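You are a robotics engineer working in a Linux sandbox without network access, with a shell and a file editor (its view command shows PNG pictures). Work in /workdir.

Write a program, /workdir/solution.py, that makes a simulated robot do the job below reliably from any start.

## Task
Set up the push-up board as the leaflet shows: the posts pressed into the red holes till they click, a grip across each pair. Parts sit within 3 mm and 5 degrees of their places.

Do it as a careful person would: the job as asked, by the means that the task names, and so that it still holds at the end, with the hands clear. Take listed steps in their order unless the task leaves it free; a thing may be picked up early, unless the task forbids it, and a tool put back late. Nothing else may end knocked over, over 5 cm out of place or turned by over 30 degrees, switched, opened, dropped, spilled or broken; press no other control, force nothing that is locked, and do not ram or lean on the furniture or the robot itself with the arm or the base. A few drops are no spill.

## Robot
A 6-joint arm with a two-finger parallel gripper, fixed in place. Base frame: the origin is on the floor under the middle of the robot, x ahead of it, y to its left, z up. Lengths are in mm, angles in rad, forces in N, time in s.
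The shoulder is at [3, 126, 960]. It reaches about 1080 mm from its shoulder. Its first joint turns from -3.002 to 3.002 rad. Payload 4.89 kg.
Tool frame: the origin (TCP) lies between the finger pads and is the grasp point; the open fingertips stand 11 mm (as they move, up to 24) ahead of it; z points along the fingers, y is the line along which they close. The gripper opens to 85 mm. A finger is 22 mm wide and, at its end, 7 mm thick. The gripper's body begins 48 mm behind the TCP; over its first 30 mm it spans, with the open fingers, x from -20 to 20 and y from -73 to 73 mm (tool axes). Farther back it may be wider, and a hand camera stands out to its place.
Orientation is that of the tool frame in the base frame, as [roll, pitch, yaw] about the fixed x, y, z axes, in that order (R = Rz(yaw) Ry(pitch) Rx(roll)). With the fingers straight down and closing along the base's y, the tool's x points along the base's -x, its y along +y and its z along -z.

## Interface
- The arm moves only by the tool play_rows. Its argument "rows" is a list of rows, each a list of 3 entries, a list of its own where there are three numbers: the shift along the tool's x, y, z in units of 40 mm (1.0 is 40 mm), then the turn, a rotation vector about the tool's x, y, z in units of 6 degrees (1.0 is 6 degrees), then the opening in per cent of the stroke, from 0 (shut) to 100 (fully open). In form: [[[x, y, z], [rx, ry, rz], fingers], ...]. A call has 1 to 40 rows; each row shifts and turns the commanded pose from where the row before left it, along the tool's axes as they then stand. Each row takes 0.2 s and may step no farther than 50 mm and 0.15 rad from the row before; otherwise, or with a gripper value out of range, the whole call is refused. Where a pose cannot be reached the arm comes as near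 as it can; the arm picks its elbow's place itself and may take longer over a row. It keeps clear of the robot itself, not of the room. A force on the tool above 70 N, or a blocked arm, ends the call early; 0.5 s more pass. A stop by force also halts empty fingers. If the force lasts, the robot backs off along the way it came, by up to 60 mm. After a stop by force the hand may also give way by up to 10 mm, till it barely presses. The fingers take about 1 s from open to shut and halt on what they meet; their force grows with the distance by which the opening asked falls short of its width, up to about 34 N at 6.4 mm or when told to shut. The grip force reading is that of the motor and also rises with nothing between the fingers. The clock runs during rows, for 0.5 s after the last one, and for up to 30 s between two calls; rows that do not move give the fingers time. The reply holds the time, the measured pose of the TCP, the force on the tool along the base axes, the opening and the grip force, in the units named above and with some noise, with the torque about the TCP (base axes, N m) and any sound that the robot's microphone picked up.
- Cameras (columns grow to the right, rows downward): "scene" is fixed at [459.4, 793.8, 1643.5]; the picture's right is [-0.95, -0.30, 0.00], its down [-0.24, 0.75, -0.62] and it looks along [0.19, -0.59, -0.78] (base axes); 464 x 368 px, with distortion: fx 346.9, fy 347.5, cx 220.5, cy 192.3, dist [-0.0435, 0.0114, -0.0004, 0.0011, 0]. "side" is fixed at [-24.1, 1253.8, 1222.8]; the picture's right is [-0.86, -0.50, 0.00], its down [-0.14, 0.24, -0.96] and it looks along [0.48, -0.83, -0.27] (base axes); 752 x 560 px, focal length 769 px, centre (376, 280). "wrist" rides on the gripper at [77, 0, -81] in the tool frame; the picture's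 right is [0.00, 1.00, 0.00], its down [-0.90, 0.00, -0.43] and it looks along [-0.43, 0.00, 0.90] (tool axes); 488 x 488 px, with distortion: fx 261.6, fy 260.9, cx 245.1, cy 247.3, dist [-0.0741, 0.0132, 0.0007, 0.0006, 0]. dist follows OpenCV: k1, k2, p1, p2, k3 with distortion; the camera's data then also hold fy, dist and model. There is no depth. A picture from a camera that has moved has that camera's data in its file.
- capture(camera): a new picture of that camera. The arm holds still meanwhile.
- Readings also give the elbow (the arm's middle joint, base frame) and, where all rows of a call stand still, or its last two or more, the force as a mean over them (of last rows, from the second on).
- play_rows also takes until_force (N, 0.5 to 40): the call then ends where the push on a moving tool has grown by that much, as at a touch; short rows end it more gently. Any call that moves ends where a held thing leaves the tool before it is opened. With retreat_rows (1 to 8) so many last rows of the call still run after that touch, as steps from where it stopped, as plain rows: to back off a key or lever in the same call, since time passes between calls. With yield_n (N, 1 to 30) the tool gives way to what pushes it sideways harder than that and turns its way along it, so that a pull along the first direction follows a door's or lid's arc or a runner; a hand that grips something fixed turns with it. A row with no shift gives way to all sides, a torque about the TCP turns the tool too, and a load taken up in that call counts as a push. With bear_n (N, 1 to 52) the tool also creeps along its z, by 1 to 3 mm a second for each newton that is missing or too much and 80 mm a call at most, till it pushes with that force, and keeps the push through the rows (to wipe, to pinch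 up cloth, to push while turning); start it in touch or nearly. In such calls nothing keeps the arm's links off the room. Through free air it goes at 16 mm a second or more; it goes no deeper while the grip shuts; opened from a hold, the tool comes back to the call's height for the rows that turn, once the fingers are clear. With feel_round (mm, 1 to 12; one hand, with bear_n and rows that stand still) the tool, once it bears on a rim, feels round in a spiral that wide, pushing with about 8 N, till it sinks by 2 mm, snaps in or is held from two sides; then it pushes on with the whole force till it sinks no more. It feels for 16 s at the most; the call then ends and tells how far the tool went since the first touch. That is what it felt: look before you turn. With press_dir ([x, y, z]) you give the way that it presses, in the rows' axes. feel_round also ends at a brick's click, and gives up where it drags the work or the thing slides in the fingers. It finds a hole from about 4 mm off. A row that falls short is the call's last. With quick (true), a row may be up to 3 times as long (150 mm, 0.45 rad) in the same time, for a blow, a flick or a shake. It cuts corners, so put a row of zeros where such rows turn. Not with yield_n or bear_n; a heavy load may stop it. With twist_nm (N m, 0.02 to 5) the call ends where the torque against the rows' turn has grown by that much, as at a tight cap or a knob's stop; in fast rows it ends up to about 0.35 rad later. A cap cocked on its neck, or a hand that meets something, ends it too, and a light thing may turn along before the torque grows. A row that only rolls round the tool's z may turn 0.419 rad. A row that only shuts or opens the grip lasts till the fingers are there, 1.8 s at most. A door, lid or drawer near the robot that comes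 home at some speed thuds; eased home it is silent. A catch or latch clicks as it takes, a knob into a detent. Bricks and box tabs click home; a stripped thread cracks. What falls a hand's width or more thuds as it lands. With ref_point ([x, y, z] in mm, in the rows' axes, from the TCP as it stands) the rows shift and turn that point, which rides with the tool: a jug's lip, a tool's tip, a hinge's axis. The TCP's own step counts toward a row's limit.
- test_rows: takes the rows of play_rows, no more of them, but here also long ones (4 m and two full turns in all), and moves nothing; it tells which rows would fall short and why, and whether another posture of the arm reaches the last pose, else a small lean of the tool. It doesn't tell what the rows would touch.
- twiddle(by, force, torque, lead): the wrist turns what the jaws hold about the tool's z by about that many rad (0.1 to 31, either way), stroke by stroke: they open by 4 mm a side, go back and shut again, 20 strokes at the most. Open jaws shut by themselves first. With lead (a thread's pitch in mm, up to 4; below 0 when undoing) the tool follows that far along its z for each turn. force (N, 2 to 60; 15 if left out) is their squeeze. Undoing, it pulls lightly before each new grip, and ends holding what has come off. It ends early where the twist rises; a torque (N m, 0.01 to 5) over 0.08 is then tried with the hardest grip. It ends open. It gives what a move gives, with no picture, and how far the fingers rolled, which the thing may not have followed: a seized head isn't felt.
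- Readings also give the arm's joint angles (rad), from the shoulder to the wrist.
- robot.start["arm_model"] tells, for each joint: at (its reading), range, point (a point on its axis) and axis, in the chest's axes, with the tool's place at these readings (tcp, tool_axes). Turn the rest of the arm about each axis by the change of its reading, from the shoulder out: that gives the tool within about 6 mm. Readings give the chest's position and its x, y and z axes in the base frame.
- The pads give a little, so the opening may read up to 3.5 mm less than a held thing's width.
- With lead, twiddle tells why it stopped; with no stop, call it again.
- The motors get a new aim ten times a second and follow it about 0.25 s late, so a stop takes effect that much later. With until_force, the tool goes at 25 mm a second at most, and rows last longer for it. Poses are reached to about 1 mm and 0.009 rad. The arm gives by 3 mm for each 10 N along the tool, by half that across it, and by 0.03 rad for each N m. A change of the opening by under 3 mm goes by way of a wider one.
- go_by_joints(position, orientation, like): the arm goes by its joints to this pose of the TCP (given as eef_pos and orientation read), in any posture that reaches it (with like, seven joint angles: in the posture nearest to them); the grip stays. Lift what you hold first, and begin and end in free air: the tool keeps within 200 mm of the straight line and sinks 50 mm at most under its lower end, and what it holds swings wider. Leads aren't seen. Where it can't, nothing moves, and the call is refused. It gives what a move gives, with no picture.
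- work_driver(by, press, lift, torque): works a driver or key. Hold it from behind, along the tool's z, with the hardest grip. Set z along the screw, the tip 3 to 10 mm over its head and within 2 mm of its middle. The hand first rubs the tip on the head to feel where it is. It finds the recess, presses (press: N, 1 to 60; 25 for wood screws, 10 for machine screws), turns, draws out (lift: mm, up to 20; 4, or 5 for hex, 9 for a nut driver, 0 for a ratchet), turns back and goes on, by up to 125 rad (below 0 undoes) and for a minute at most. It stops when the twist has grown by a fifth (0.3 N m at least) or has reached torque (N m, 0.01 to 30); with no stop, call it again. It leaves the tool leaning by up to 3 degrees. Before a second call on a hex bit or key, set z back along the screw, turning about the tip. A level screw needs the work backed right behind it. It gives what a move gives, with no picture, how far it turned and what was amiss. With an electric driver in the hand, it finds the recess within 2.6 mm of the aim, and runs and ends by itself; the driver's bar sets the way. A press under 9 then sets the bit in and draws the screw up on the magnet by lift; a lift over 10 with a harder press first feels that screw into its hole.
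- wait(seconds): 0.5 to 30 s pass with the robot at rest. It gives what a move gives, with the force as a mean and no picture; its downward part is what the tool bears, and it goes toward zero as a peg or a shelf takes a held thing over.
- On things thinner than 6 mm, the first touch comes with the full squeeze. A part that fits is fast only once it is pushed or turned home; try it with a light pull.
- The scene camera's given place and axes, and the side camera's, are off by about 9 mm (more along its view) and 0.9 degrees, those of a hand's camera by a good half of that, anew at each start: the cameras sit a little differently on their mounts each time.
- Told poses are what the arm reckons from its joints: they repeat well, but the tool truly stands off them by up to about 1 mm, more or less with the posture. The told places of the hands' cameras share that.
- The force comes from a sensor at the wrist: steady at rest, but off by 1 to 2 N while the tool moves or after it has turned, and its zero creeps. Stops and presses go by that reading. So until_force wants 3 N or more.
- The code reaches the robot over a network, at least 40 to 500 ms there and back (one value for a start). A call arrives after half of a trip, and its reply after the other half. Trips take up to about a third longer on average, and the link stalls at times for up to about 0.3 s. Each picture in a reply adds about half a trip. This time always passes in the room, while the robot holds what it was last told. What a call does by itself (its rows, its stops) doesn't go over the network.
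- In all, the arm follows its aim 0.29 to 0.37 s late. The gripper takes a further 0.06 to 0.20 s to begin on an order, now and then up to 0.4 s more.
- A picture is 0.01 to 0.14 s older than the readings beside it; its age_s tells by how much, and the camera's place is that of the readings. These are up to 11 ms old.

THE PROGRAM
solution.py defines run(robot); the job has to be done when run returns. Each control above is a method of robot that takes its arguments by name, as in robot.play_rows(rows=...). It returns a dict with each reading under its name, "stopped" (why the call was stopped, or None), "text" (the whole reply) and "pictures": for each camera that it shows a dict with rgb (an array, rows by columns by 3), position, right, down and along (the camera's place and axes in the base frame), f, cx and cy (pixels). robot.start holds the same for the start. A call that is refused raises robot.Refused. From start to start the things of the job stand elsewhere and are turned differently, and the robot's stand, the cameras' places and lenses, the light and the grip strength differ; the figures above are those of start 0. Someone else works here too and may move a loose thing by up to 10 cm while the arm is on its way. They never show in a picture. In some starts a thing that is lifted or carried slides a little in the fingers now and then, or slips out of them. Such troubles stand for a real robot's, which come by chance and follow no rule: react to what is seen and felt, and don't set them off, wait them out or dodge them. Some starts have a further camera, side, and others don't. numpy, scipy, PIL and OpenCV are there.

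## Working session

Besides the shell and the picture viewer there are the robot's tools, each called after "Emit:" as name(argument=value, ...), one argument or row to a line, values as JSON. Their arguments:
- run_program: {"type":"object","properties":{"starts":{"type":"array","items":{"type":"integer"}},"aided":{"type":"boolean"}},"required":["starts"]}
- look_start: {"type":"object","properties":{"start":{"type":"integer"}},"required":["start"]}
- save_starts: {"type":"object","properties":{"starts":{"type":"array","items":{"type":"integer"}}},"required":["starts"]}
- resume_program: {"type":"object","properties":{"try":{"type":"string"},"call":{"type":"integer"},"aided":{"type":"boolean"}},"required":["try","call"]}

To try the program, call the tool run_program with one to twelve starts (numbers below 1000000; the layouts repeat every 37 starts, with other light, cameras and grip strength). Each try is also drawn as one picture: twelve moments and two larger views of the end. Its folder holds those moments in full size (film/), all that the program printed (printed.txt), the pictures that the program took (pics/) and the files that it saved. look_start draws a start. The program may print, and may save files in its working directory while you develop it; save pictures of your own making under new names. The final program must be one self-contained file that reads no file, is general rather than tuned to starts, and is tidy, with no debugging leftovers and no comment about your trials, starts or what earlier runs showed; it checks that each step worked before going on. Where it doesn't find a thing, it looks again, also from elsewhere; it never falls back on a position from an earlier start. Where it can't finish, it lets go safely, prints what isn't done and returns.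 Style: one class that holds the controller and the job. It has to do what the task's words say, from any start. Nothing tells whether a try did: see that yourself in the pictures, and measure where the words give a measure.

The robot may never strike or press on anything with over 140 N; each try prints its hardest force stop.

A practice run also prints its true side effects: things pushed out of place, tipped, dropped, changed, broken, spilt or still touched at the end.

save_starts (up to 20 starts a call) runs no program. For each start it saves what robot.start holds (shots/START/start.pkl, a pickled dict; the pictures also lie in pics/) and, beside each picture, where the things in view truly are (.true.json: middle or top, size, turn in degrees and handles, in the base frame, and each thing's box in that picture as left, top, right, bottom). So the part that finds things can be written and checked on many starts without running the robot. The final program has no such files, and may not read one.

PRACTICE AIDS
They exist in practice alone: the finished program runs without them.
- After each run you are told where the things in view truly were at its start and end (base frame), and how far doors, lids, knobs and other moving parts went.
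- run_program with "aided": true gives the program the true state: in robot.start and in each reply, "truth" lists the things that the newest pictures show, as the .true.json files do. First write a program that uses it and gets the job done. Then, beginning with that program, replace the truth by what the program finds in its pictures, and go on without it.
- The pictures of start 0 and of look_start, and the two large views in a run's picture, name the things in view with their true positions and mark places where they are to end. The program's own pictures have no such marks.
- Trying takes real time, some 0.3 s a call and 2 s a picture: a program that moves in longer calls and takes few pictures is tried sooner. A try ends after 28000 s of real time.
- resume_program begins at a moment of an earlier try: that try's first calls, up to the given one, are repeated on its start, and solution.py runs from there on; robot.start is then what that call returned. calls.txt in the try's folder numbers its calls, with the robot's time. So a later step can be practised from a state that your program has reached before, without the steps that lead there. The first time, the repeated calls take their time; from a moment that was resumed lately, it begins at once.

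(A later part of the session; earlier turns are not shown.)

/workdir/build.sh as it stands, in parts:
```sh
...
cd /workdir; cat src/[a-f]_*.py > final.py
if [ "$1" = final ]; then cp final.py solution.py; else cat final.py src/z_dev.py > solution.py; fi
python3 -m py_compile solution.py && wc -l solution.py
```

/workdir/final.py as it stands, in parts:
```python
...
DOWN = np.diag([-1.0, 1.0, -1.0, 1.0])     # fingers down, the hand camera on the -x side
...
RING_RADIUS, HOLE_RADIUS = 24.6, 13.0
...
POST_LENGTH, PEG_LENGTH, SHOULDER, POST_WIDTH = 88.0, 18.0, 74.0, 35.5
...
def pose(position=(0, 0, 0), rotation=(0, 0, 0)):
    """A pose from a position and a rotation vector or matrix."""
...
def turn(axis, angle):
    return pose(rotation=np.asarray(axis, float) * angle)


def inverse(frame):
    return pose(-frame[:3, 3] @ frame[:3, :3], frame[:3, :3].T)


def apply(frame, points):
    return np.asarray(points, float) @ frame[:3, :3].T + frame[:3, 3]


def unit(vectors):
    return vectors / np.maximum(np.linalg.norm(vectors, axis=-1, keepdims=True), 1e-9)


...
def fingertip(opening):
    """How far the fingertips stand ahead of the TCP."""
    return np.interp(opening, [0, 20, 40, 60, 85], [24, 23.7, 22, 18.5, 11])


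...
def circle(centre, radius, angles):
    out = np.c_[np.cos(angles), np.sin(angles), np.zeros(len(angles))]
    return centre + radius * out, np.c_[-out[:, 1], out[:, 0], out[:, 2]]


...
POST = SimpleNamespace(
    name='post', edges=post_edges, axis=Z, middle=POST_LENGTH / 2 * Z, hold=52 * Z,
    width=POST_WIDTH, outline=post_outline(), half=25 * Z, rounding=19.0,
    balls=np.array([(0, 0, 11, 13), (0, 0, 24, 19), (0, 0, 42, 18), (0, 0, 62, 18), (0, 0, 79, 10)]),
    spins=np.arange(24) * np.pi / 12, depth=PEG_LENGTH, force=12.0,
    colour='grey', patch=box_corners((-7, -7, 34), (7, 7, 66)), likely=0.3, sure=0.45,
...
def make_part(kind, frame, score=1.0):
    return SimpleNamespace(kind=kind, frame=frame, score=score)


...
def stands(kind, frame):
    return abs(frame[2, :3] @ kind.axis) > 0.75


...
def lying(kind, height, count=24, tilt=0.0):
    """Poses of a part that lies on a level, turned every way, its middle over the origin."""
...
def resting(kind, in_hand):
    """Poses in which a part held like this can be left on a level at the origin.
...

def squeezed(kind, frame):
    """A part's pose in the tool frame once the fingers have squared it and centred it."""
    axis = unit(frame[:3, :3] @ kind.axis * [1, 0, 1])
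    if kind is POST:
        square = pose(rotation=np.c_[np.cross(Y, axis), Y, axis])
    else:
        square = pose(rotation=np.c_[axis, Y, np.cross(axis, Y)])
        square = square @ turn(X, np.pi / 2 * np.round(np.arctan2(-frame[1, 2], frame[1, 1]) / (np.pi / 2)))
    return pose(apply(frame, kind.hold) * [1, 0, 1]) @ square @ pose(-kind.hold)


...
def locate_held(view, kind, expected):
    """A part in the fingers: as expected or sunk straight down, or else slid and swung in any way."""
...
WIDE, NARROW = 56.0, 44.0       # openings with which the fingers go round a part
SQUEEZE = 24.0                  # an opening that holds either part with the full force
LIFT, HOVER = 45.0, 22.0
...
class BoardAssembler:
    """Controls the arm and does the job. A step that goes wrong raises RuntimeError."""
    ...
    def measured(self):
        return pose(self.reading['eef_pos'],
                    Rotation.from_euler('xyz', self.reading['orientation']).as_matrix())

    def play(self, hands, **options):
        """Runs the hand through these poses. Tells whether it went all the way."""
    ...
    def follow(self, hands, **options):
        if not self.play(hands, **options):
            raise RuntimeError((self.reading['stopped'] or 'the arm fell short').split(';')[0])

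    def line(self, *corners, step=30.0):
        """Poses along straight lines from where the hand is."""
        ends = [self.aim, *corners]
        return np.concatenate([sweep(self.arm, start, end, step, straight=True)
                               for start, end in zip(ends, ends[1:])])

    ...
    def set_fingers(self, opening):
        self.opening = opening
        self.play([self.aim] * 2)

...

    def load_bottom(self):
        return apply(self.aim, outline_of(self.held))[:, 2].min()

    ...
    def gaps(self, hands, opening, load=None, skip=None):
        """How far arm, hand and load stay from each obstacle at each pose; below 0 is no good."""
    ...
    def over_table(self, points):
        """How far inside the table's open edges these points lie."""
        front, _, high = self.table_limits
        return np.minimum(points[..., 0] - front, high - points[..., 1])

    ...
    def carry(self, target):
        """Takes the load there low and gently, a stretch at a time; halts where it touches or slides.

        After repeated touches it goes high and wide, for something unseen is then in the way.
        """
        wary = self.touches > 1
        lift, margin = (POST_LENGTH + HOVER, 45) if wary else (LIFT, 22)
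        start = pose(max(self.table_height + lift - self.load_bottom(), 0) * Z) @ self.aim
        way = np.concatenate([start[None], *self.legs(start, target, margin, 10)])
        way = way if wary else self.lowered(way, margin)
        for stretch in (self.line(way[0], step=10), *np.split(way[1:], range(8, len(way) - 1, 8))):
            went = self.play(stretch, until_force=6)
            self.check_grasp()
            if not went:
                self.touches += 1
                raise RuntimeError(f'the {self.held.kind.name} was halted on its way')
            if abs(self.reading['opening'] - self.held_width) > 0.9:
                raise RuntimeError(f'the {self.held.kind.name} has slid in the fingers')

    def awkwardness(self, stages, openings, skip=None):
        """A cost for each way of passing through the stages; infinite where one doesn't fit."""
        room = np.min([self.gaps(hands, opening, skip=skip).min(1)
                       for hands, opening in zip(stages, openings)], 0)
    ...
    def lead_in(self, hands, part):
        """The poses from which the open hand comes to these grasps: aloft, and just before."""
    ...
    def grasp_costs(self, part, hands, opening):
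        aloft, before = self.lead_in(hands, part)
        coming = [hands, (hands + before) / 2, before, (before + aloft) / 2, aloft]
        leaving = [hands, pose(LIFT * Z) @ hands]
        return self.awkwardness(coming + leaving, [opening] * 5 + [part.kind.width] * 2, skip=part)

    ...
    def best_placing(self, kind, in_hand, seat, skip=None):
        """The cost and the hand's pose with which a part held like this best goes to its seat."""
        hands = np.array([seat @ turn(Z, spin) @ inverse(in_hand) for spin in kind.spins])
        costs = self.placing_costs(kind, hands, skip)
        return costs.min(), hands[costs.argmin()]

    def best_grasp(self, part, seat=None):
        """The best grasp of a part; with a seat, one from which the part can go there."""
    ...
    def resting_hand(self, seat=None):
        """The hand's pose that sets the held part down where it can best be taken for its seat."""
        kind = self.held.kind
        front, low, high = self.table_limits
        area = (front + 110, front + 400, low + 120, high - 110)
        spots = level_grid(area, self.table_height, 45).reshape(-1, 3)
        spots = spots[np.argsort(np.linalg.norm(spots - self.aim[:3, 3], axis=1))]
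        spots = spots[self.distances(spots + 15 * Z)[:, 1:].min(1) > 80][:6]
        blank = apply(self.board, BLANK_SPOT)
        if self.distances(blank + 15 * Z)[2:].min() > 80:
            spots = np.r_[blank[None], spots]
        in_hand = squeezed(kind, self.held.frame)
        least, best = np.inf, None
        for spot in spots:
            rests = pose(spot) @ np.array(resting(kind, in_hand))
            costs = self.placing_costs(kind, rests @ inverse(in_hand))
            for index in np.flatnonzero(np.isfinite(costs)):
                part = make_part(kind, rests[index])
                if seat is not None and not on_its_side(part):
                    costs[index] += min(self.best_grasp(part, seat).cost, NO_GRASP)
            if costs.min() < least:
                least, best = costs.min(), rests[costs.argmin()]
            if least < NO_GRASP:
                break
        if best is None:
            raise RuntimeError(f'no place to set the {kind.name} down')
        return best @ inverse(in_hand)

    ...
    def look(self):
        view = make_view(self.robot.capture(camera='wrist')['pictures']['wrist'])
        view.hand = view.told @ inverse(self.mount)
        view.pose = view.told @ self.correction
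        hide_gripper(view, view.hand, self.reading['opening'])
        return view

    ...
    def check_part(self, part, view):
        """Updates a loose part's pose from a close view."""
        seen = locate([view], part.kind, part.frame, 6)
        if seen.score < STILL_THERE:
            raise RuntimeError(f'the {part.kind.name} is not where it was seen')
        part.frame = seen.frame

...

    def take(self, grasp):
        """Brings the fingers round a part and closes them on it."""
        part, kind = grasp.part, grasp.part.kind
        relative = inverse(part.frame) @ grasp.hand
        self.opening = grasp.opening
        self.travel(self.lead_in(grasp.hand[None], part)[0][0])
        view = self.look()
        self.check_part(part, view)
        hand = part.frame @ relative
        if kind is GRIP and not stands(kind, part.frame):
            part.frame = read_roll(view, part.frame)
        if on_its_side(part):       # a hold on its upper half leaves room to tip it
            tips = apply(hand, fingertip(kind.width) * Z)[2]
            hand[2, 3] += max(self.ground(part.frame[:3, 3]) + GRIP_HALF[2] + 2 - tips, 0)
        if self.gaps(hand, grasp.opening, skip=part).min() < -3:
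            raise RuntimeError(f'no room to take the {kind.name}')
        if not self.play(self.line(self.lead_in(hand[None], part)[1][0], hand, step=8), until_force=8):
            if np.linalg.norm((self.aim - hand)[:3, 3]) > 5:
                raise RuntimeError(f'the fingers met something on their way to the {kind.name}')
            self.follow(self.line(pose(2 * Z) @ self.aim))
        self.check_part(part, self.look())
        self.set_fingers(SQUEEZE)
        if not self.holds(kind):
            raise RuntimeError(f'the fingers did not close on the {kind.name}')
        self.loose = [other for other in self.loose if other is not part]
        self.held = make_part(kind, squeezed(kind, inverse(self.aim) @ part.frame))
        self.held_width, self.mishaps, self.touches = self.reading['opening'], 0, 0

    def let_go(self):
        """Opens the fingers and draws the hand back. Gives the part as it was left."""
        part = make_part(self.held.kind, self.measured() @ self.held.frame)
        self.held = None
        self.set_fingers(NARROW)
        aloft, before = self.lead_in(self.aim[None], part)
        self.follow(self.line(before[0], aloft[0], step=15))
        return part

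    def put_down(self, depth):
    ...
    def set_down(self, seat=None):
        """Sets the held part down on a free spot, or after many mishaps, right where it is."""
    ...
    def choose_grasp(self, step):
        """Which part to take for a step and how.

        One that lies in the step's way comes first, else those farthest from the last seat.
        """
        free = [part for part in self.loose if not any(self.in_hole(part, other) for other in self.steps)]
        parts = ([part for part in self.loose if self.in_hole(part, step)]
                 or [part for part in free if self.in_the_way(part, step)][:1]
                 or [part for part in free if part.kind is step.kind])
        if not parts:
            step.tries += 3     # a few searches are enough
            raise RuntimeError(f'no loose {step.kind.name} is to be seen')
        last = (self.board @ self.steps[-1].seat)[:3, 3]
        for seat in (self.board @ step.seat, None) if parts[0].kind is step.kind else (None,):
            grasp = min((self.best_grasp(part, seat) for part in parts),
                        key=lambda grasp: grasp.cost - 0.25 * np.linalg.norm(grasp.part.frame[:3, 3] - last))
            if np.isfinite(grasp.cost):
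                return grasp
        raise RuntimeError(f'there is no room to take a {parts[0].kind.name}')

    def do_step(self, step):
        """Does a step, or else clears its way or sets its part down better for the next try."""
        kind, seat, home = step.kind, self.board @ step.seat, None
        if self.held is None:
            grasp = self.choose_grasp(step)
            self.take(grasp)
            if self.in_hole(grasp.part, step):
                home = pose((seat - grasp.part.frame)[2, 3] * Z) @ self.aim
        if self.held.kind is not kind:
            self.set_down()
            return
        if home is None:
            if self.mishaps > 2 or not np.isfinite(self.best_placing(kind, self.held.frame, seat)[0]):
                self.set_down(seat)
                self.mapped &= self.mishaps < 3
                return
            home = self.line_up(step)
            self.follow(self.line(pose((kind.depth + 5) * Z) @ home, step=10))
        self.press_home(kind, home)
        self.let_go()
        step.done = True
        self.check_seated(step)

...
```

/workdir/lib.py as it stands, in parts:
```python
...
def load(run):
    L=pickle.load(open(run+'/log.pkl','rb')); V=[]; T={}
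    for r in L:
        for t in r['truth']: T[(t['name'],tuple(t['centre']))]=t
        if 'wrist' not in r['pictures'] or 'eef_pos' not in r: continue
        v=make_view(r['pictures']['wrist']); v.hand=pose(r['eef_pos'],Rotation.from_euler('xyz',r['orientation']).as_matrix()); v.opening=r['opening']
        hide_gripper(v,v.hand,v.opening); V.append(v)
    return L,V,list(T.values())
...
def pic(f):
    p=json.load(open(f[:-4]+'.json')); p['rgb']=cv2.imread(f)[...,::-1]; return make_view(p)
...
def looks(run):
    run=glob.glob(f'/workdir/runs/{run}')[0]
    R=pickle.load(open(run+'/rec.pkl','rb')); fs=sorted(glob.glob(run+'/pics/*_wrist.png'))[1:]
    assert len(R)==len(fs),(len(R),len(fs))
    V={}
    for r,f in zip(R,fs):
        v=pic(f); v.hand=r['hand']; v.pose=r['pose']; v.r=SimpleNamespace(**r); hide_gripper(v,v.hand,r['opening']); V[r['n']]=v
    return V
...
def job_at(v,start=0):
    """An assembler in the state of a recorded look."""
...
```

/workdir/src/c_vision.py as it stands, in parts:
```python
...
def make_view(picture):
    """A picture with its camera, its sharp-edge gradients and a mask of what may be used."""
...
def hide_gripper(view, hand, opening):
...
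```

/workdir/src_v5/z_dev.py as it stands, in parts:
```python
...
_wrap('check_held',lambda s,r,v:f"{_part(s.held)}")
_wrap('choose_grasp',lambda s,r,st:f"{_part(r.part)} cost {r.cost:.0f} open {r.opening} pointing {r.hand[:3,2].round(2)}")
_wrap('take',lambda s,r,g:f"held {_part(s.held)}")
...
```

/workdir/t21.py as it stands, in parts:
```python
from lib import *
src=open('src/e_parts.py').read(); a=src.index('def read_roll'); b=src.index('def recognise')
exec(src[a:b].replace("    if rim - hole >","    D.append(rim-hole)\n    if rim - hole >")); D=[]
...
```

Emit:
run_program(
  starts=[636,640,643,646,649,655,661,666,674,677,686,692],
)

```text
start 636: the program ran to its end; ended at 379 s after 151 calls; force stops 0; side effects: none; picture: runs/038_start636/film.png
truly, at the start (base frame, mm): handle grip middle [565.0, -286.0, 757.0], turned 149.0 degrees; handle grip middle [724.0, -245.0, 757.0], turned -134.0 degrees; handle post middle [578.0, 534.0, 784.0], turned 112.0 degrees; handle post middle [532.0, 394.0, 784.0], turned -8.0 degrees; handle post middle [960.0, 358.0, 784.0], turned -59.0 degrees; handle post middle [734.0, 524.0, 784.0], turned -113.0 degrees
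truly, at the end (base frame, mm): handle grip middle [680.0, 393.0, 836.0], turned 180.0 degrees; handle grip middle [679.0, -94.0, 836.0], turned -180.0 degrees; handle post middle [734.0, 393.0, 790.0], turned 97.0 degrees; handle post middle [734.0, -93.0, 790.0], turned -54.0 degrees; handle post middle [624.0, -93.0, 790.0], turned -74.0 degrees; handle post middle [624.0, 393.0, 790.0], turned -114.0 degrees; push-up board middle [679.0, 150.0, 752.0], turned -90.0 degrees
truly, parts that move: light switch rocker turns from -7 (shut) to 7 (open) degrees: 7 at the start, 7 to 7 on the way, 7 at the end
left grip: the grip is not where it was seen
the board is set up

start 640: the program ran to its end; ended at 419 s after 164 calls; force stops 0; side effects: none; picture: runs/038_start640/film.png
truly, at the start (base frame, mm): handle grip middle [437.0, -275.0, 757.0], turned 78.0 degrees; handle grip middle [746.0, -267.0, 757.0], turned 102.0 degrees; handle post middle [362.0, 430.0, 784.0], turned -115.0 degrees; handle post middle [392.0, 220.0, 784.0], turned 174.0 degrees; handle post middle [797.0, 369.0, 757.0], turned 66.0 degrees; handle post middle [712.0, 431.0, 757.0], turned 88.0 degrees; push-up board middle [530.0, 100.0, 752.0], turned -90.0 degrees
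truly, at the end (base frame, mm): handle grip middle [527.0, -144.0, 836.0], turned 179.0 degrees; handle grip middle [530.0, 342.0, 836.0], turned 180.0 degrees; handle post middle [584.0, 342.0, 790.0], turned -144.0 degrees; handle post middle [474.0, 342.0, 790.0], turned -172.0 degrees; handle post middle [472.0, -144.0, 790.0], turned 78.0 degrees; handle post middle [582.0, -144.0, 790.0], turned 137.0 degrees; push-up board middle [528.0, 99.0, 752.0], turned -90.0 degrees; leaflet middle [789.0, 76.0, 873.0], turned -96.0 degrees
right grip: the grip did not go home
the board is set up

start 643: the program ran to its end; ended at 394 s after 169 calls; force stops 0; side effects: none; picture: runs/038_start643/film.png
truly, at the start (base frame, mm): handle grip middle [560.0, -166.0, 757.0], turned 28.0 degrees; handle grip middle [790.0, -138.0, 757.0], turned -3.0 degrees; handle post middle [454.0, 576.0, 784.0], turned 138.0 degrees; handle post middle [474.0, 264.0, 784.0], turned -125.0 degrees; handle post middle [490.0, 345.0, 784.0], turned -16.0 degrees; handle post middle [479.0, 424.0, 784.0], turned -142.0 degrees
truly, at the end (base frame, mm): handle grip middle [631.0, 7.0, 836.0], turned 0.0 degrees; handle grip middle [629.0, 493.0, 836.0], turned 1.0 degrees; handle post middle [684.0, 493.0, 790.0], turned 123.0 degrees; handle post middle [575.0, 7.0, 790.0], turned -155.0 degrees; handle post middle [685.0, 7.0, 790.0], turned -61.0 degrees; handle post middle [574.0, 493.0, 790.0], turned -161.0 degrees; push-up board middle [630.0, 250.0, 752.0], turned -90.0 degrees; leaflet middle [850.0, 277.0, 873.0], turned -89.0 degrees
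truly, parts that move: light switch rocker turns from -7 (shut) to 7 (open) degrees: 7 at the start, 7 to 7 on the way, 7 at the end
near left post: the post has slid in the fingers
near left post: the post did not go home
left grip: the fingers met something on their way to the grip
the board is set up

start 646: the program ran to its end; ended at 324 s after 127 calls; force stops 0; side effects: none; picture: runs/038_start646/film.png
truly, at the start (base frame, mm): handle grip middle [682.0, -119.0, 757.0], turned 26.0 degrees; handle grip middle [761.0, -242.0, 757.0], turned -153.0 degrees; handle post middle [559.0, 615.0, 784.0], turned -66.0 degrees; handle post middle [967.0, 443.0, 784.0], turned 72.0 degrees; handle post middle [563.0, 350.0, 784.0], turned -51.0 degrees; handle post middle [873.0, 599.0, 784.0], turned -54.0 degrees
truly, at the end (base frame, mm): handle grip middle [730.0, 7.0, 836.0], turned 0.0 degrees; handle grip middle [729.0, 493.0, 836.0], turned 179.0 degrees; handle post middle [784.0, 493.0, 790.0], turned -81.0 degrees; handle post middle [674.0, 7.0, 790.0], turned 58.0 degrees; handle post middle [784.0, 7.0, 790.0], turned -96.0 degrees; handle post middle [674.0, 493.0, 790.0], turned -39.0 degrees; push-up board middle [729.0, 250.0, 752.0], turned -90.0 degrees; leaflet middle [977.0, 171.0, 873.0], turned -84.0 degrees
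truly, parts that move: light switch rocker turns from -7 (shut) to 7 (open) degrees: 7 at the start, 7 to 7 on the way, 7 at the end
the board is set up

start 649: the program ran to its end; ended at 278 s after 121 calls; force stops 0; side effects: none; picture: runs/038_start649/film.png
truly, at the start (base frame, mm): handle grip middle [885.0, -190.0, 757.0], turned -45.0 degrees; handle grip middle [617.0, -174.0, 757.0], turned 96.0 degrees; handle post middle [522.0, 574.0, 784.0], turned -80.0 degrees; handle post middle [535.0, 212.0, 784.0], turned 146.0 degrees; handle post middle [525.0, 419.0, 784.0], turned -165.0 degrees; handle post middle [848.0, 466.0, 784.0], turned 49.0 degrees
truly, at the end (base frame, mm): handle grip middle [679.0, 442.0, 836.0], turned 0.0 degrees; handle grip middle [680.0, -43.0, 836.0], turned -180.0 degrees; handle post middle [734.0, 443.0, 790.0], turned -94.0 degrees; handle post middle [625.0, -43.0, 790.0], turned 116.0 degrees; handle post middle [624.0, 443.0, 790.0], turned -165.0 degrees; handle post middle [735.0, -43.0, 790.0], turned -26.0 degrees; push-up board middle [679.0, 200.0, 752.0], turned -90.0 degrees; leaflet middle [920.0, 153.0, 873.0], turned -81.0 degrees
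truly, parts that move: light switch rocker turns from -7 (shut) to 7 (open) degrees: 7 at the start, 7 to 7 on the way, 7 at the end
the board is set up

start 655: the program ran to its end; ended at 617 s after 278 calls; force stops 0; side effects: none; picture: runs/038_start655/film.png
truly, at the start (base frame, mm): handle grip middle [489.0, -340.0, 757.0], turned 142.0 degrees; handle grip middle [679.0, -236.0, 757.0], turned -106.0 degrees; handle post middle [363.0, 536.0, 784.0], turned -64.0 degrees; handle post middle [728.0, 536.0, 757.0], turned 118.0 degrees; handle post middle [377.0, 187.0, 784.0], turned -65.0 degrees; handle post middle [754.0, 361.0, 784.0], turned 102.0 degrees; push-up board middle [530.0, 150.0, 752.0], turned -90.0 degrees; leaflet middle [772.0, 84.0, 873.0], turned -97.0 degrees
truly, at the end (base frame, mm): handle grip middle [529.0, 392.0, 836.0], turned 180.0 degrees; handle grip middle [679.0, -236.0, 757.0], turned -106.0 degrees; handle post middle [584.0, 393.0, 790.0], turned -79.0 degrees; handle post middle [522.0, -473.0, 758.0], turned 108.0 degrees; handle post middle [585.0, -93.0, 790.0], turned -110.0 degrees; handle post middle [474.0, 393.0, 790.0], turned 63.0 degrees; push-up board middle [529.0, 150.0, 752.0], turned -90.0 degrees; leaflet middle [772.0, 84.0, 873.0], turned -97.0 degrees
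truly, parts that move: light switch rocker turns from -7 (shut) to 7 (open) degrees: 7 at the start, 7 to 7 on the way, 7 at the end
near left post: the post slipped out of the fingers
near right post: the post has slid in the fingers
near right post: the post slipped out of the fingers
near right post: there is no room to take a post
near right post: there is no room to take a post
near right post: there is no room to take a post
near right post: there is no room to take a post
near right post: there is no room to take a post
near right post: there is no room to take a post
near right post: there is no room to take a post
near right post: there is no room to take a post
near right post: there is no room to take a post
not done: near right post, right grip

start 661: the program ran to its end; ended at 318 s after 129 calls; force stops 0; side effects: none; picture: runs/038_start661/film.png
truly, at the start (base frame, mm): handle grip middle [650.0, -422.0, 757.0], turned -128.0 degrees; handle grip middle [751.0, -276.0, 757.0], turned -3.0 degrees; handle post middle [464.0, 477.0, 784.0], turned 131.0 degrees; handle post middle [474.0, 273.0, 784.0], turned -51.0 degrees; handle post middle [478.0, 120.0, 784.0], turned 42.0 degrees; handle post middle [779.0, 464.0, 784.0], turned -23.0 degrees; push-up board middle [630.0, 100.0, 752.0], turned -90.0 degrees; leaflet middle [901.0, 24.0, 873.0], turned -92.0 degrees
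truly, at the end (base frame, mm): handle grip middle [630.0, 343.0, 836.0], turned 0.0 degrees; handle grip middle [630.0, -143.0, 836.0], turned 0.0 degrees; handle post middle [685.0, 343.0, 790.0], turned 115.0 degrees; handle post middle [684.0, -143.0, 790.0], turned -96.0 degrees; handle post middle [574.0, -143.0, 790.0], turned 11.0 degrees; handle post middle [575.0, 343.0, 790.0], turned -39.0 degrees; push-up board middle [629.0, 100.0, 752.0], turned -90.0 degrees
truly, parts that move: light switch rocker turns from -7 (shut) to 7 (open) degrees: 7 at the start, 7 to 7 on the way, 7 at the end
the board is set up

start 666: the program ran to its end; ended at 349 s after 150 calls; force stops 0; side effects: none; picture: runs/038_start666/film.png
truly, at the start (base frame, mm): handle grip middle [620.0, -316.0, 757.0], turned -89.0 degrees; handle grip middle [881.0, -284.0, 757.0], turned 135.0 degrees; handle post middle [568.0, 554.0, 784.0], turned -153.0 degrees; handle post middle [685.0, 538.0, 789.0], turned -90.0 degrees; handle post middle [587.0, 330.0, 784.0], turned -13.0 degrees; handle post middle [593.0, 475.0, 784.0], turned -76.0 degrees; push-up board middle [730.0, 200.0, 752.0], turned -90.0 degrees
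truly, at the end (base frame, mm): handle grip middle [730.0, -43.0, 836.0], turned 0.0 degrees; handle grip middle [730.0, 442.0, 836.0], turned -180.0 degrees; handle post middle [785.0, 443.0, 790.0], turned 162.0 degrees; handle post middle [675.0, 443.0, 790.0], turned -92.0 degrees; handle post middle [674.0, -43.0, 790.0], turned -43.0 degrees; handle post middle [784.0, -43.0, 790.0], turned -120.0 degrees; push-up board middle [729.0, 200.0, 752.0], turned -90.0 degrees; leaflet middle [993.0, 221.0, 873.0], turned -94.0 degrees
truly, parts that move: light switch rocker turns from -7 (shut) to 7 (open) degrees: 7 at the start, 7 to 7 on the way, 7 at the end
left grip: the grip is not where it was seen
the board is set up

start 674: the program ran to its end; ended at 337 s after 131 calls; force stops 0; side effects: none; picture: runs/038_start674/film.png
truly, at the start (base frame, mm): handle grip middle [547.0, -272.0, 757.0], turned 0.0 degrees; handle grip middle [604.0, -185.0, 757.0], turned -177.0 degrees; handle post middle [515.0, 488.0, 789.0], turned -90.0 degrees; handle post middle [837.0, 510.0, 784.0], turned -165.0 degrees; handle post middle [486.0, 372.0, 784.0], turned -127.0 degrees; handle post middle [453.0, 442.0, 784.0], turned 99.0 degrees; push-up board middle [630.0, 150.0, 752.0], turned -90.0 degrees
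truly, at the end (base frame, mm): handle grip middle [630.0, 393.0, 836.0], turned 0.0 degrees; handle grip middle [628.0, -92.0, 836.0], turned 180.0 degrees; handle post middle [684.0, 393.0, 790.0], turned -105.0 degrees; handle post middle [574.0, -93.0, 790.0], turned -165.0 degrees; handle post middle [684.0, -93.0, 790.0], turned -167.0 degrees; handle post middle [574.0, 393.0, 790.0], turned 57.0 degrees; push-up board middle [629.0, 150.0, 752.0], turned -90.0 degrees; leaflet middle [901.0, 255.0, 873.0], turned -89.0 degrees
truly, parts that move: light switch rocker turns from -7 (shut) to 7 (open) degrees: 7 at the start, 7 to 7 on the way, 7 at the end
the board is set up

start 677: the program ran to its end; ended at 428 s after 159 calls; force stops 0; side effects: none; picture: runs/038_start677/film.png
truly, at the start (base frame, mm): handle grip middle [437.0, -275.0, 757.0], turned 78.0 degrees; handle grip middle [746.0, -267.0, 757.0], turned 102.0 degrees; handle post middle [362.0, 430.0, 784.0], turned -115.0 degrees; handle post middle [392.0, 220.0, 784.0], turned 174.0 degrees; handle post middle [797.0, 369.0, 757.0], turned 66.0 degrees; handle post middle [712.0, 431.0, 757.0], turned 88.0 degrees; push-up board middle [530.0, 100.0, 752.0], turned -90.0 degrees; leaflet middle [789.0, 76.0, 873.0], turned -96.0 degrees
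truly, at the end (base frame, mm): handle grip middle [530.0, -143.0, 836.0], turned 180.0 degrees; handle grip middle [530.0, 343.0, 836.0], turned -180.0 degrees; handle post middle [584.0, 343.0, 790.0], turned -144.0 degrees; handle post middle [474.0, 343.0, 790.0], turned -171.0 degrees; handle post middle [474.0, -143.0, 790.0], turned 77.0 degrees; handle post middle [584.0, -143.0, 790.0], turned 139.0 degrees; push-up board middle [529.0, 100.0, 752.0], turned -90.0 degrees; leaflet middle [789.0, 76.0, 873.0], turned -96.0 degrees
truly, parts that move: light switch rocker turns from -7 (shut) to 7 (open) degrees: 7 at the start, 7 to 7 on the way, 7 at the end
right grip: the grip did not go home
the board is set up

start 686: the program ran to its end; ended at 328 s after 144 calls; force stops 0; side effects: none; picture: runs/038_start686/film.png
truly, at the start (base frame, mm): handle grip middle [885.0, -190.0, 757.0], turned -45.0 degrees; handle grip middle [617.0, -174.0, 757.0], turned 96.0 degrees; handle post middle [522.0, 574.0, 784.0], turned -80.0 degrees; handle post middle [535.0, 212.0, 784.0], turned 146.0 degrees; handle post middle [525.0, 419.0, 784.0], turned -165.0 degrees; handle post middle [848.0, 466.0, 784.0], turned 49.0 degrees; push-up board middle [680.0, 200.0, 752.0], turned -90.0 degrees; leaflet middle [920.0, 153.0, 873.0], turned -81.0 degrees
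truly, at the end (base frame, mm): handle grip middle [680.0, 443.0, 836.0], turned 0.0 degrees; handle grip middle [679.0, -43.0, 836.0], turned 180.0 degrees; handle post middle [735.0, 443.0, 790.0], turned -95.0 degrees; handle post middle [623.0, -43.0, 790.0], turned 116.0 degrees; handle post middle [625.0, 443.0, 790.0], turned -164.0 degrees; handle post middle [733.0, -43.0, 790.0], turned -26.0 degrees; push-up board middle [679.0, 200.0, 752.0], turned -90.0 degrees; leaflet middle [920.0, 153.0, 873.0], turned -81.0 degrees
truly, parts that move: light switch rocker turns from -7 (shut) to 7 (open) degrees: 7 at the start, 7 to 7 on the way, 7 at the end
left grip: the grip was halted on its way
far right post: the post did not go home
the board is set up

start 692: the program ran to its end; ended at 372 s after 139 calls; force stops 0; side effects: none; picture: runs/038_start692/film.png
truly, at the start (base frame, mm): handle grip middle [489.0, -340.0, 757.0], turned 142.0 degrees; handle grip middle [679.0, -236.0, 757.0], turned -106.0 degrees; handle post middle [363.0, 536.0, 784.0], turned -64.0 degrees; handle post middle [728.0, 536.0, 757.0], turned 118.0 degrees; handle post middle [377.0, 187.0, 784.0], turned -65.0 degrees; handle post middle [754.0, 361.0, 784.0], turned 102.0 degrees; leaflet middle [772.0, 84.0, 873.0], turned -97.0 degrees; push-up board middle [530.0, 150.0, 752.0], turned -90.0 degrees
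truly, at the end (base frame, mm): handle grip middle [530.0, 393.0, 836.0], turned -180.0 degrees; handle grip middle [530.0, -92.0, 836.0], turned -180.0 degrees; handle post middle [584.0, 393.0, 790.0], turned -78.0 degrees; handle post middle [475.0, -93.0, 790.0], turned -12.0 degrees; handle post middle [585.0, -93.0, 790.0], turned -110.0 degrees; handle post middle [474.0, 393.0, 790.0], turned 72.0 degrees; push-up board middle [529.0, 150.0, 752.0], turned -90.0 degrees; leaflet middle [772.0, 84.0, 873.0], turned -97.0 degrees
truly, parts that move: light switch rocker turns from -7 (shut) to 7 (open) degrees: 7 at the start, 7 to 7 on the way, 7 at the end
the board is set up
```

View /workdir/runs/038_start655/film.png

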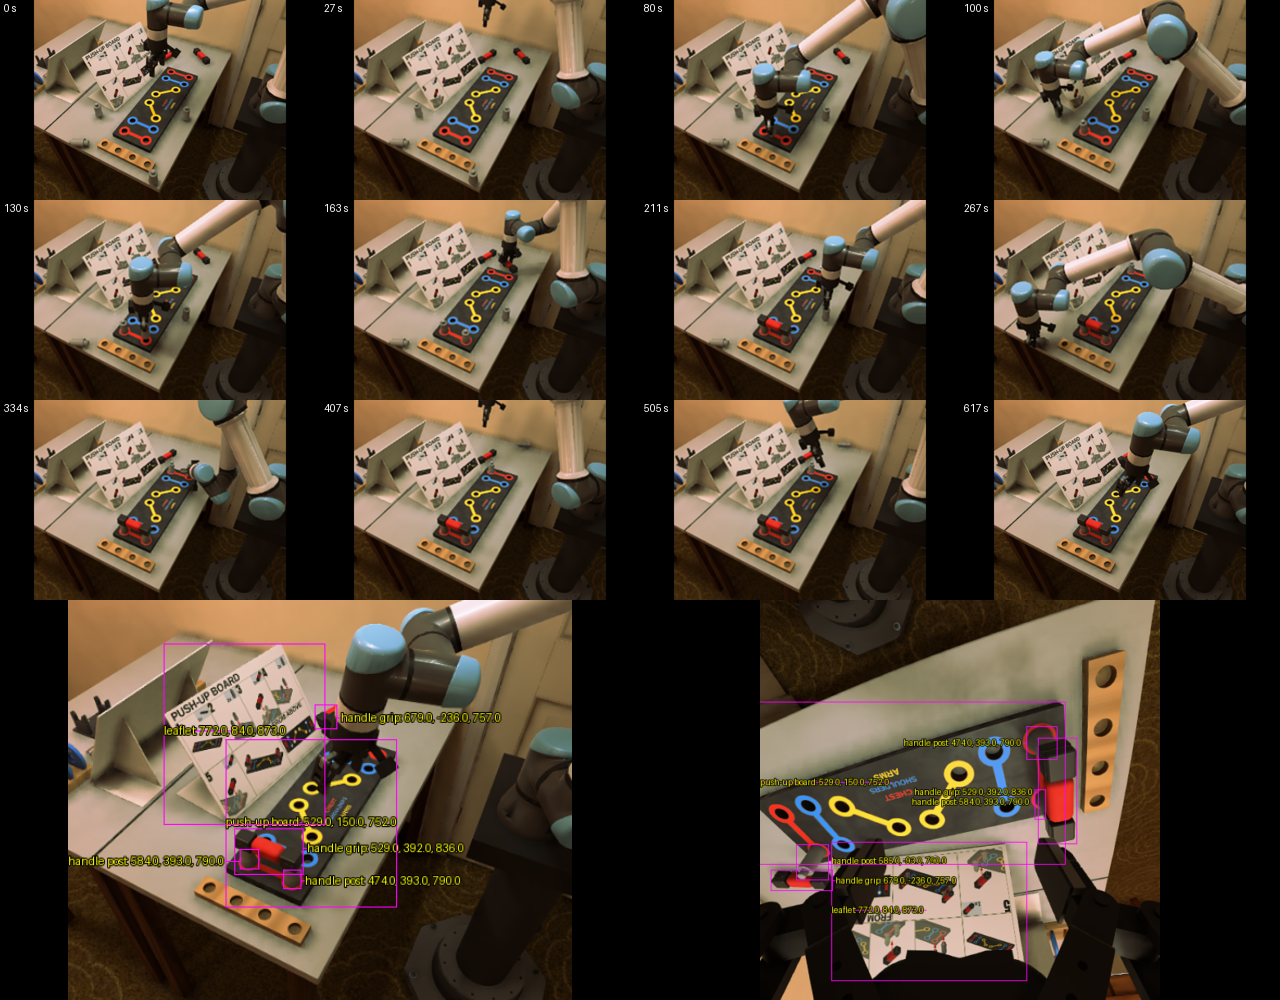

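```bash
cd /workdir; python3 - <<'E'
import glob,json,numpy as np
for f in sorted(glob.glob('runs/038_start655/pics/*_wrist.json'))[28:62]:
    d=json.load(open(f)); print(f[-14:-11],np.round(d['position']).astype(int).tolist(),end='; ')
E
grep -n capture runs/038_start655/calls.txt | sed -n 34,58p | tr '\n' ';' | sed 's/ s capture//g'
```

```text
140 [552, 149, 975]; 142 [518, 151, 902]; 149 [509, 105, 934]; 154 [404, 30, 831]; 162 [392, 50, 878]; 164 [394, -180, 1150]; 166 [432, 74, 1106]; 168 [334, 318, 1063]; 171 [415, 490, 1131]; 173 [628, 570, 1048]; 175 [471, 499, 1079]; 177 [622, -276, 1046]; 180 [622, -275, 1046]; 182 [394, -180, 1150]; 184 [431, 74, 1107]; 186 [335, 317, 1064]; 188 [413, 490, 1131]; 190 [628, 570, 1048]; 192 [470, 498, 1079]; 195 [622, -274, 1048]; 197 [622, -274, 1049]; 199 [395, -180, 1150]; 201 [431, 74, 1107]; 203 [334, 316, 1066]; 205 [414, 490, 1130]; 207 [626, 570, 1048]; 210 [470, 500, 1080]; 212 [620, -276, 1046]; 214 [620, -275, 1046]; 216 [395, -179, 1151]; 218 [430, 74, 1107]; 220 [335, 316, 1065]; 223 [414, 490, 1130]; 225 [627, 570, 1047]; 135:135 347.8;137:137 350.9;139:139 353.4;141:141 355.8;143:143 358.8;145:145 363.9;147:147 385.9;149:149 388.6;151:151 391.2;153:153 394.2;155:155 396.7;157:157 399.1;159:159 402.2;161:161 407.3;163:163 414.4;165:165 417.1;167:167 419.7;169:169 422.8;171:171 425.1;173:173 427.9;175:175 431.0;177:177 436.2;179:179 442.9;181:181 445.5;183:183 448.3;
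```

```bash
cd /workdir && python3 - <<'E'
import cv2,numpy as np
L=[149,154,162,164,177,199]
ims=[cv2.imread(f'runs/038_start655/pics/{n:03d}_wrist.png') for n in L]
ims=[cv2.putText(cv2.resize((255*(i/255.)**.7).astype(np.uint8),(400,400)),str(n),(5,20),0,.7,(0,255,0),2) for i,n in zip(ims,L)]
cv2.imwrite('v/b.png',np.vstack([np.hstack(ims[i:i+3]) for i in (0,3)]))
E
grep -h "^map_room" runs/0[12]*_start{26,137,174,211,433,470}/dev.txt 2>/dev/null | tail -2 | cut -c1-160; python3 - <<'E'
import json,glob
for f in glob.glob('/workdir/shots/26/**/*side*.true.json',recursive=True)[:1]+glob.glob('/workdir/shots/26/**/*scene*.true.json',recursive=True)[:1]:
    d=json.load(open(f)); d=d['things'] if isinstance(d,dict) else d
    print([(t['name'],t.get('centre'),t.get('size')) for t in d if 'handle' not in t['name']])
E
```

```text
map_room [3.2s] board [530.1 151.  763.8] rv[ 0.  0. -0.] leaflet [774.  84. 740.] lim [ 330. -501.  553.] corr [ 4.5 -7.  -6.4]
map_room [4.0s] board [529.8 151.  763.8] rv[ 0.  0. -0.] leaflet [774.  84. 740.] lim [ 330. -501.  553.] corr [ 4.5 -7.  -6.4]
[('push-up board', [530.0, 150.0, 752.0], [560.0, 190.0, 24.0]), ('leaflet', [772.0, 84.0, 873.0], [420.0, 193.0, 265.0])]
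[('push-up board', [530.0, 150.0, 752.0], [560.0, 190.0, 24.0]), ('leaflet', [772.0, 84.0, 873.0], [420.0, 193.0, 265.0])]
```

View /workdir/v/b.png

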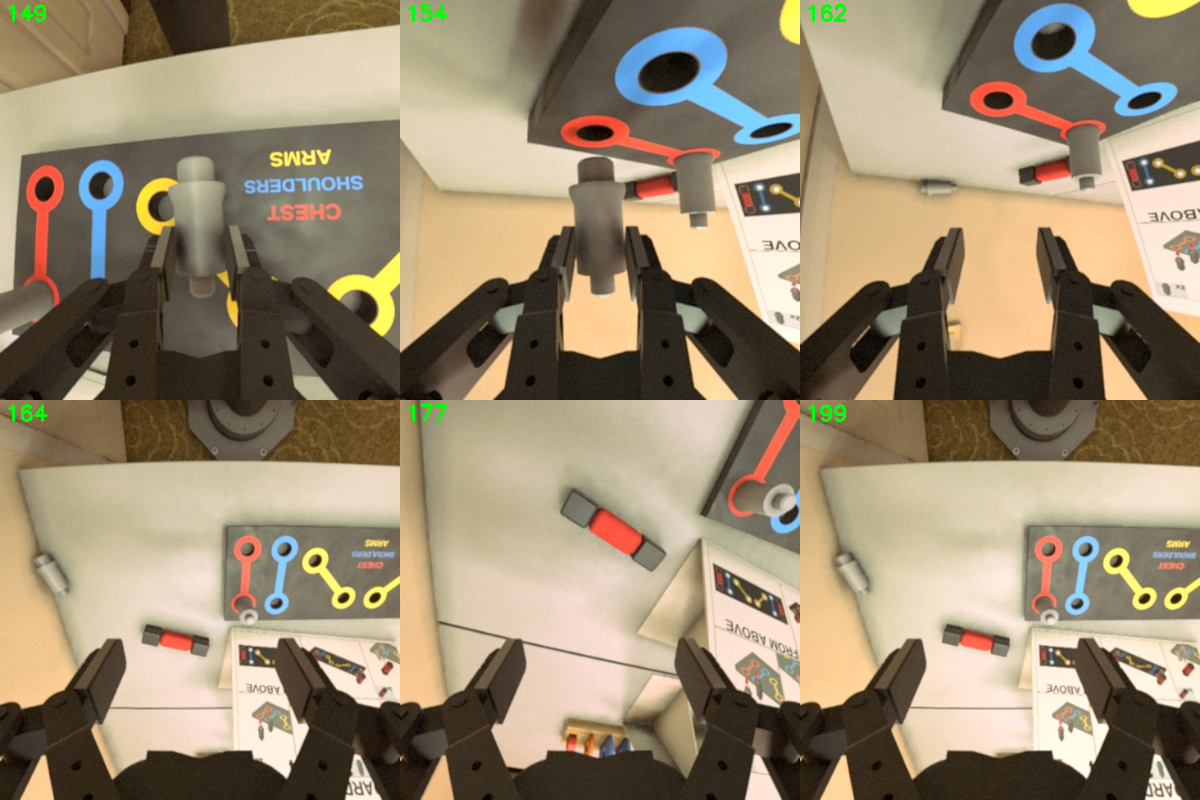

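```bash
cd /workdir && sed -n 116,136p runs/038_start655/calls.txt | tr '\n' ';'; echo; cat > t50.py <<'E'
from lib import *
st=pickle.load(open('shots/26/start.pkl','rb'))
hand0=pose(st['eef_pos'],Rotation.from_euler('xyz',st['orientation']).as_matrix())
mount=inverse(hand0)@make_view(st['pictures']['wrist']).told
for n in (140,142,149,154):
    v=pic(f'runs/038_start655/pics/{n:03d}_wrist.png'); v.hand=v.told@inverse(mount)
    print(n,v.hand[:3,3].round(),v.hand[:3,2].round(2))
E
python3 t50.py
echo; grep -h -A0 "^check_held.*post" runs/0{17,18,21,22,23,29,33}*/dev.txt | python3 -c "
import sys,re,numpy as np
D=[]
for l in sys.stdin:
    m=re.search(r'post \[(.*?)\] ax\[(.*?)\]',l); c=np.array(m[1].split(),float); a=np.array(m[2].split(),float)
    if abs(a[2])<0.8:
        # depth of axis under pads
        t=-c[0]/a[0]; z=c[2]+t*a[2]; D.append((round(22.3-z,1),round(t,1),a[2]))
print(len(D),sorted(D)[:40])"
```

```text
116 317.2 s play_rows;117 318.3 s play_rows;118 319.8 s play_rows;119 320.1 s capture;120 322.6 s play_rows;121 326.7 s play_rows;122 330.7 s play_rows;123 332.2 s play_rows;124 332.5 s capture;125 334.0 s play_rows;126 335.7 s play_rows;127 336.8 s play_rows;128 338.4 s play_rows;129 339.9 s play_rows;130 341.6 s play_rows;131 341.8 s capture;132 345.0 s play_rows;133 345.2 s capture;134 347.6 s play_rows;135 347.8 s capture;136 350.7 s play_rows;
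140 [543. 150. 863.] [-0.75  0.   -0.66]
142 [509. 151. 790.] [-0.75  0.   -0.67]
149 [533.  84. 826.] [-0.52 -0.17 -0.84]
154 [461. -65. 851.] [ 0.44 -0.71 -0.55]
Traceback (most recent call last):
  File "<string>", line 5, in <module>
    m=re.search(r'post \[(.*?)\] ax\[(.*?)\]',l); c=np.array(m[1].split(),float); a=np.array(m[2].split(),float)
                                                             ~^^^
TypeError: 'NoneType' object is not subscriptable
```

```bash
cd /workdir && cat >> t50.py <<'E'
    if n>142:
        hide_gripper(v,v.hand,35); best=None
        for lean in (-.9,-.75,-.6,.6,.75,.9):
          for flip in (0,np.pi):
            e=pose((0,0,10))@turn(Y,np.pi/2+lean+flip)@pose(-POST.hold)
            s=locate_held(v,POST,e)
            if best is None or s.score>best.score: best=s
        f=inverse(v.hand)@best.frame; print('  ',best.score.round(2),apply(f,POST.hold).round(1),f[:3,2].round(2))
E
python3 t50.py
for f in runs/0{17,18,21,22,23,29,33}*/dev.txt; do grep -H "^check_held.*post\|^take.*post\|^!!.*post" $f; done | python3 -c "
import sys,re,numpy as np
L=sys.stdin.read().split('\n')
for i,l in enumerate(L):
    m=re.search(r'post \[(.*?)\] ax\[(.*?)\]',l)
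    if not m or 'check_held' not in l: continue
    c=np.array(m[1].split(),float); a=np.array(m[2].split(),float); h=c+8*a
    if abs(a[2])<0.9:
        n=np.array([-a[2],0,a[0]])*np.sign(a[0]); tips=np.array([[11,0,22.3],[-11,0,22.3]])
        d=((tips-h)@n).max()
        if d<9: print(l[5:18],h.round(1),a,'depth',d.round(1),'|',L[i+1].split(':',1)[1][:60])
"
```

```text
140 [543. 150. 863.] [-0.75  0.   -0.66]
142 [509. 151. 790.] [-0.75  0.   -0.67]
149 [533.  84. 826.] [-0.52 -0.17 -0.84]
   0.42 [-4.7 -1.  36.6] [-0.82  0.02 -0.57]
154 [461. -65. 851.] [ 0.44 -0.71 -0.55]
   0.38 [-1.4  0.2 23.5] [-0.98  0.   -0.21]
```

```bash
cd /workdir && cp solution.py solution_v5_48tries.py && python3 - <<'E'
p='src/f_job.py'; s=open(p).read()
def rep(a,b):
    global s
    assert s.count(a)==1,(a,s.count(a)); s=s.replace(a,b)
rep("""SQUEEZE = 24.0  ""","""LENGTHWISE = 72.0               # and with which they go over a post's flange and shoulder
SQUEEZE = 24.0  """)
rep("""    def load_bottom(self):""","""    def barely_holds(self):
        \"\"\"Whether a post has slid while it lay crosswise, and so may hang from the fingertips.\"\"\"
        return (self.held.kind is POST and self.mishaps > self.touches
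                and not stands(POST, self.aim @ self.held.frame))

    def load_bottom(self):""")
rep("""            if not went:
                self.touches += 1
                raise RuntimeError(f'the {self.held.kind.name} was halted on its way')
            if abs(self.reading['opening'] - self.held_width) > 0.9:
                raise RuntimeError(f'the {self.held.kind.name} has slid in the fingers')
""","""            if abs(self.reading['opening'] - self.held_width) > 0.9:
                raise RuntimeError(f'the {self.held.kind.name} has slid in the fingers')
            if not went:
                self.touches += 1
                raise RuntimeError(f'the {self.held.kind.name} was halted on its way')
""")
rep("""        least, best = np.inf, None
        for spot in spots:
            rests = pose(spot) @ np.array(resting(kind, in_hand))
""","""        stances = [rest for rest in resting(kind, in_hand) if not (self.barely_holds() and stands(kind, rest))]
        least, best = np.inf, None
        for spot in spots:
            rests = pose(spot) @ np.array(stances)
""")
rep("""    def take(self, grasp):
        \"\"\"Brings the fingers round a part and closes them on it.\"\"\"
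""","""    def approach(self, grasp):
        \"\"\"Brings the open fingers round a part, looking at it on the way.\"\"\"
""")
rep("""        self.check_part(part, self.look())
        self.set_fingers(SQUEEZE)
""","""        self.check_part(part, self.look())

    def take(self, grasp):
        part, kind = grasp.part, grasp.part.kind
        self.approach(grasp)
        self.set_fingers(SQUEEZE)
""")
rep("""    def let_go(self):
        \"\"\"Opens the fingers and draws the hand back. Gives the part as it was left.\"\"\"
        part = make_part(self.held.kind, self.measured() @ self.held.frame)
        self.held = None
        self.set_fingers(NARROW)
        aloft, before = self.lead_in(self.aim[None], part)
        self.follow(self.line(before[0], aloft[0], step=15))
        return part
""","""    def draw_back(self, part, opening):
        self.set_fingers(opening)
        aloft, before = self.lead_in(self.aim[None], part)
        self.follow(self.line(before[0], aloft[0], step=15))

    def let_go(self):
        \"\"\"Opens the fingers and draws the hand back. Gives the part as it was left.\"\"\"
        part = make_part(self.held.kind, self.measured() @ self.held.frame)
        self.held = None
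        self.draw_back(part, NARROW)
        return part

    def drag_clear(self, part):
        \"\"\"Pinches a lying post lengthwise where the fingers can't go round it, and draws it into the open.\"\"\"
        hands, leans = pinches(part.frame)
        costs = self.grasp_costs(part, hands, LENGTHWISE) + 30 * leans
        if part.kind is not POST or stands(POST, part.frame) or not np.isfinite(costs.min()):
            raise RuntimeError(f'there is no room to take a {part.kind.name}')
        self.approach(SimpleNamespace(part=part, hand=hands[costs.argmin()], opening=LENGTHWISE))
        load = make_part(POST, inverse(self.aim) @ part.frame)

        def room(way):
            off_things = self.gaps(way, LENGTHWISE, load, skip=part)[:, 1:].min(1)
            return np.log(np.maximum(np.minimum(off_things, self.over_table(way[:, :3, 3])), 1)).sum()

        shifts = circle(3 * Z, 100, np.arange(12) * np.pi / 6)[0]
        way = max((self.line(pose(shift) @ self.aim, step=5) for shift in shifts), key=room)
        self.mapped = False
        self.set_fingers(SQUEEZE)
        self.play(way, until_force=8)
        self.play(self.line(pose(-30 * Z) @ self.aim, step=2), until_force=4)
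        self.draw_back(part, LENGTHWISE)
""")
rep("""            if np.isfinite(grasp.cost):
                return grasp
        raise RuntimeError(f'there is no room to take a {parts[0].kind.name}')
""","""            if np.isfinite(grasp.cost):
                break
        return grasp
""")
rep("""        \"\"\"Which part to take for a step and how.
""","""        \"\"\"Which part to take for a step and how; the cost is infinite where there is no room.
""")
rep("""            grasp = self.choose_grasp(step)
            self.take(grasp)
""","""            grasp = self.choose_grasp(step)
            if not np.isfinite(grasp.cost):
                self.drag_clear(grasp.part)
                return
            self.take(grasp)
""")
rep("""            if self.mishaps > 2 or not np.isfinite(self.best_placing(kind, self.held.frame, seat)[0]):
                self.set_down(seat)
                self.mapped &= self.mishaps < 3
""","""            unsure = self.mishaps > 2 or self.barely_holds()
            if unsure or not np.isfinite(self.best_placing(kind, self.held.frame, seat)[0]):
                self.set_down(seat)
                self.mapped &= not unsure
""")
open(p,'w').write(s)
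p='src/e_parts.py'; s=open(p).read()
rep("""def squeezed(kind, frame):""","""def pinches(frame):
    \"\"\"Poses of the hand that hold a lying post between its flange and its shoulder, and their leans.\"\"\"
    across = unit(np.cross(frame[:3, 2], Z))
    bed = pose(apply(frame, (PEG_LENGTH + SHOULDER) / 2 * Z),
               np.c_[across, frame[:3, 2], np.cross(across, frame[:3, 2])])
    back = fingertip(SHOULDER - PEG_LENGTH) + HOLE_RADIUS - 2      # the fingertips just touch the peg
    spins, leans = np.transpose(list(product((0, np.pi), np.radians(np.arange(-60, 61, 7.5)))))
    return np.array([bed @ turn(Z, spin) @ turn(Y, -lean) @ DOWN @ pose(-back * Z)
                     for spin, lean in zip(spins, leans)]), np.abs(leans)


def squeezed(kind, frame):""")
open(p,'w').write(s)
p='src/z_dev.py'; s=open(p).read()
rep("""cost {r.cost:.0f} open {r.opening} pointing {r.hand[:3,2].round(2)}")""","""cost {r.cost:.0f} "+(f"open {r.opening} pointing {r.hand[:3,2].round(2)}" if r.cost<1e9 else ''))""")
open(p,'w').write(s)
E
./build.sh; awk 'length>110' final.py
cat > resume_patch.sh <<'S'
#!/bin/bash
# usage: resume_patch.sh layout ndone
cd /workdir; ./build.sh; cat >> solution.py <<E

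_init=BoardAssembler.__init__
def _i(self,robot):
    st=_pk.load(open('/workdir/shots/$1/start.pkl','rb'))
    now=robot.start
    robot.start=st
    _init(self,robot)
    self.reading=now; self.aim=self.measured(); self.opening=now['opening']
    for s in self.steps[:$2]: s.done=True
BoardAssembler.__init__=_i
E
S
chmod +x resume_patch.sh
cat > t51.py <<'E'
from lib import *
V=looks('022_start470') if glob.glob('runs/022_start470') else looks(sorted(glob.glob('runs/0[12]*_start26'))[-1][5:])
v=[v for v in V.values() if v.r.loose][0]; J=job_at(v,26); print(J.board[:3,3],J.table_limits)
J.loose=[]
for s in J.steps[:4]: s.done=True
def test(name,xy,ang,h=None):
    f=pose((*xy,J.table_height if h is None else h),ang*Z)@lying(POST,0)[0]; p=make_part(POST,f); J.loose=[p]
    g=J.best_grasp(p); H,le=pinches(f); c=J.grasp_costs(p,H,LENGTHWISE)+30*le
    print(name,xy,round(ang,2),'grasp',round(g.cost,1),'pinch',c.min().round(1),H[c.argmin()][:3,2].round(2))
lo=J.table_limits[1]; b=J.board[:3,3]
for ang in (0.31,-0.31,np.pi+.31): test('wall',(522,lo+28),ang)
for x in (400,500,600,700,800): test('wall',(x,lo+19),0)
for d in (40,55,70,90): test('wall',(522,lo+d),0)
for y in (-50,150,300): test('board near',(b[0]-95-19,y),np.pi/2); test('board far',(b[0]+95+19,y),np.pi/2)
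test('board end',(b[0],b[1]-280-19),0)
E
python3 t51.py
```

```text
1783 solution.py
        stances = [rest for rest in resting(kind, in_hand) if not (self.barely_holds() and stands(kind, rest))]
[529.79179119 149.87915005 763.93934653] (np.float64(329.79179118726347), np.float64(-502.1208499484666), np.float64(551.8791500515333))Traceback (most recent call last):
  File "/workdir/t51.py", line 11, in <module>
    for ang in (0.31,-0.31,np.pi+.31): test('wall',(522,lo+28),ang)
                                       ~~~~^^^^^^^^^^^^^^^^^^^^^^^^
  File "/workdir/t51.py", line 8, in test
    g=J.best_grasp(p); H,le=pinches(f); c=J.grasp_costs(p,H,LENGTHWISE)+30*le
  File "<string>", line 314, in best_grasp
  File "<string>", line 294, in grasp_costs
  File "<string>", line 273, in awkwardness
  File "<string>", line 153, in gaps
  File "<string>", line 141, in distances
  File "<string>", line 18, in inverse
TypeError: tuple indices must be integers or slices, not tuple
```

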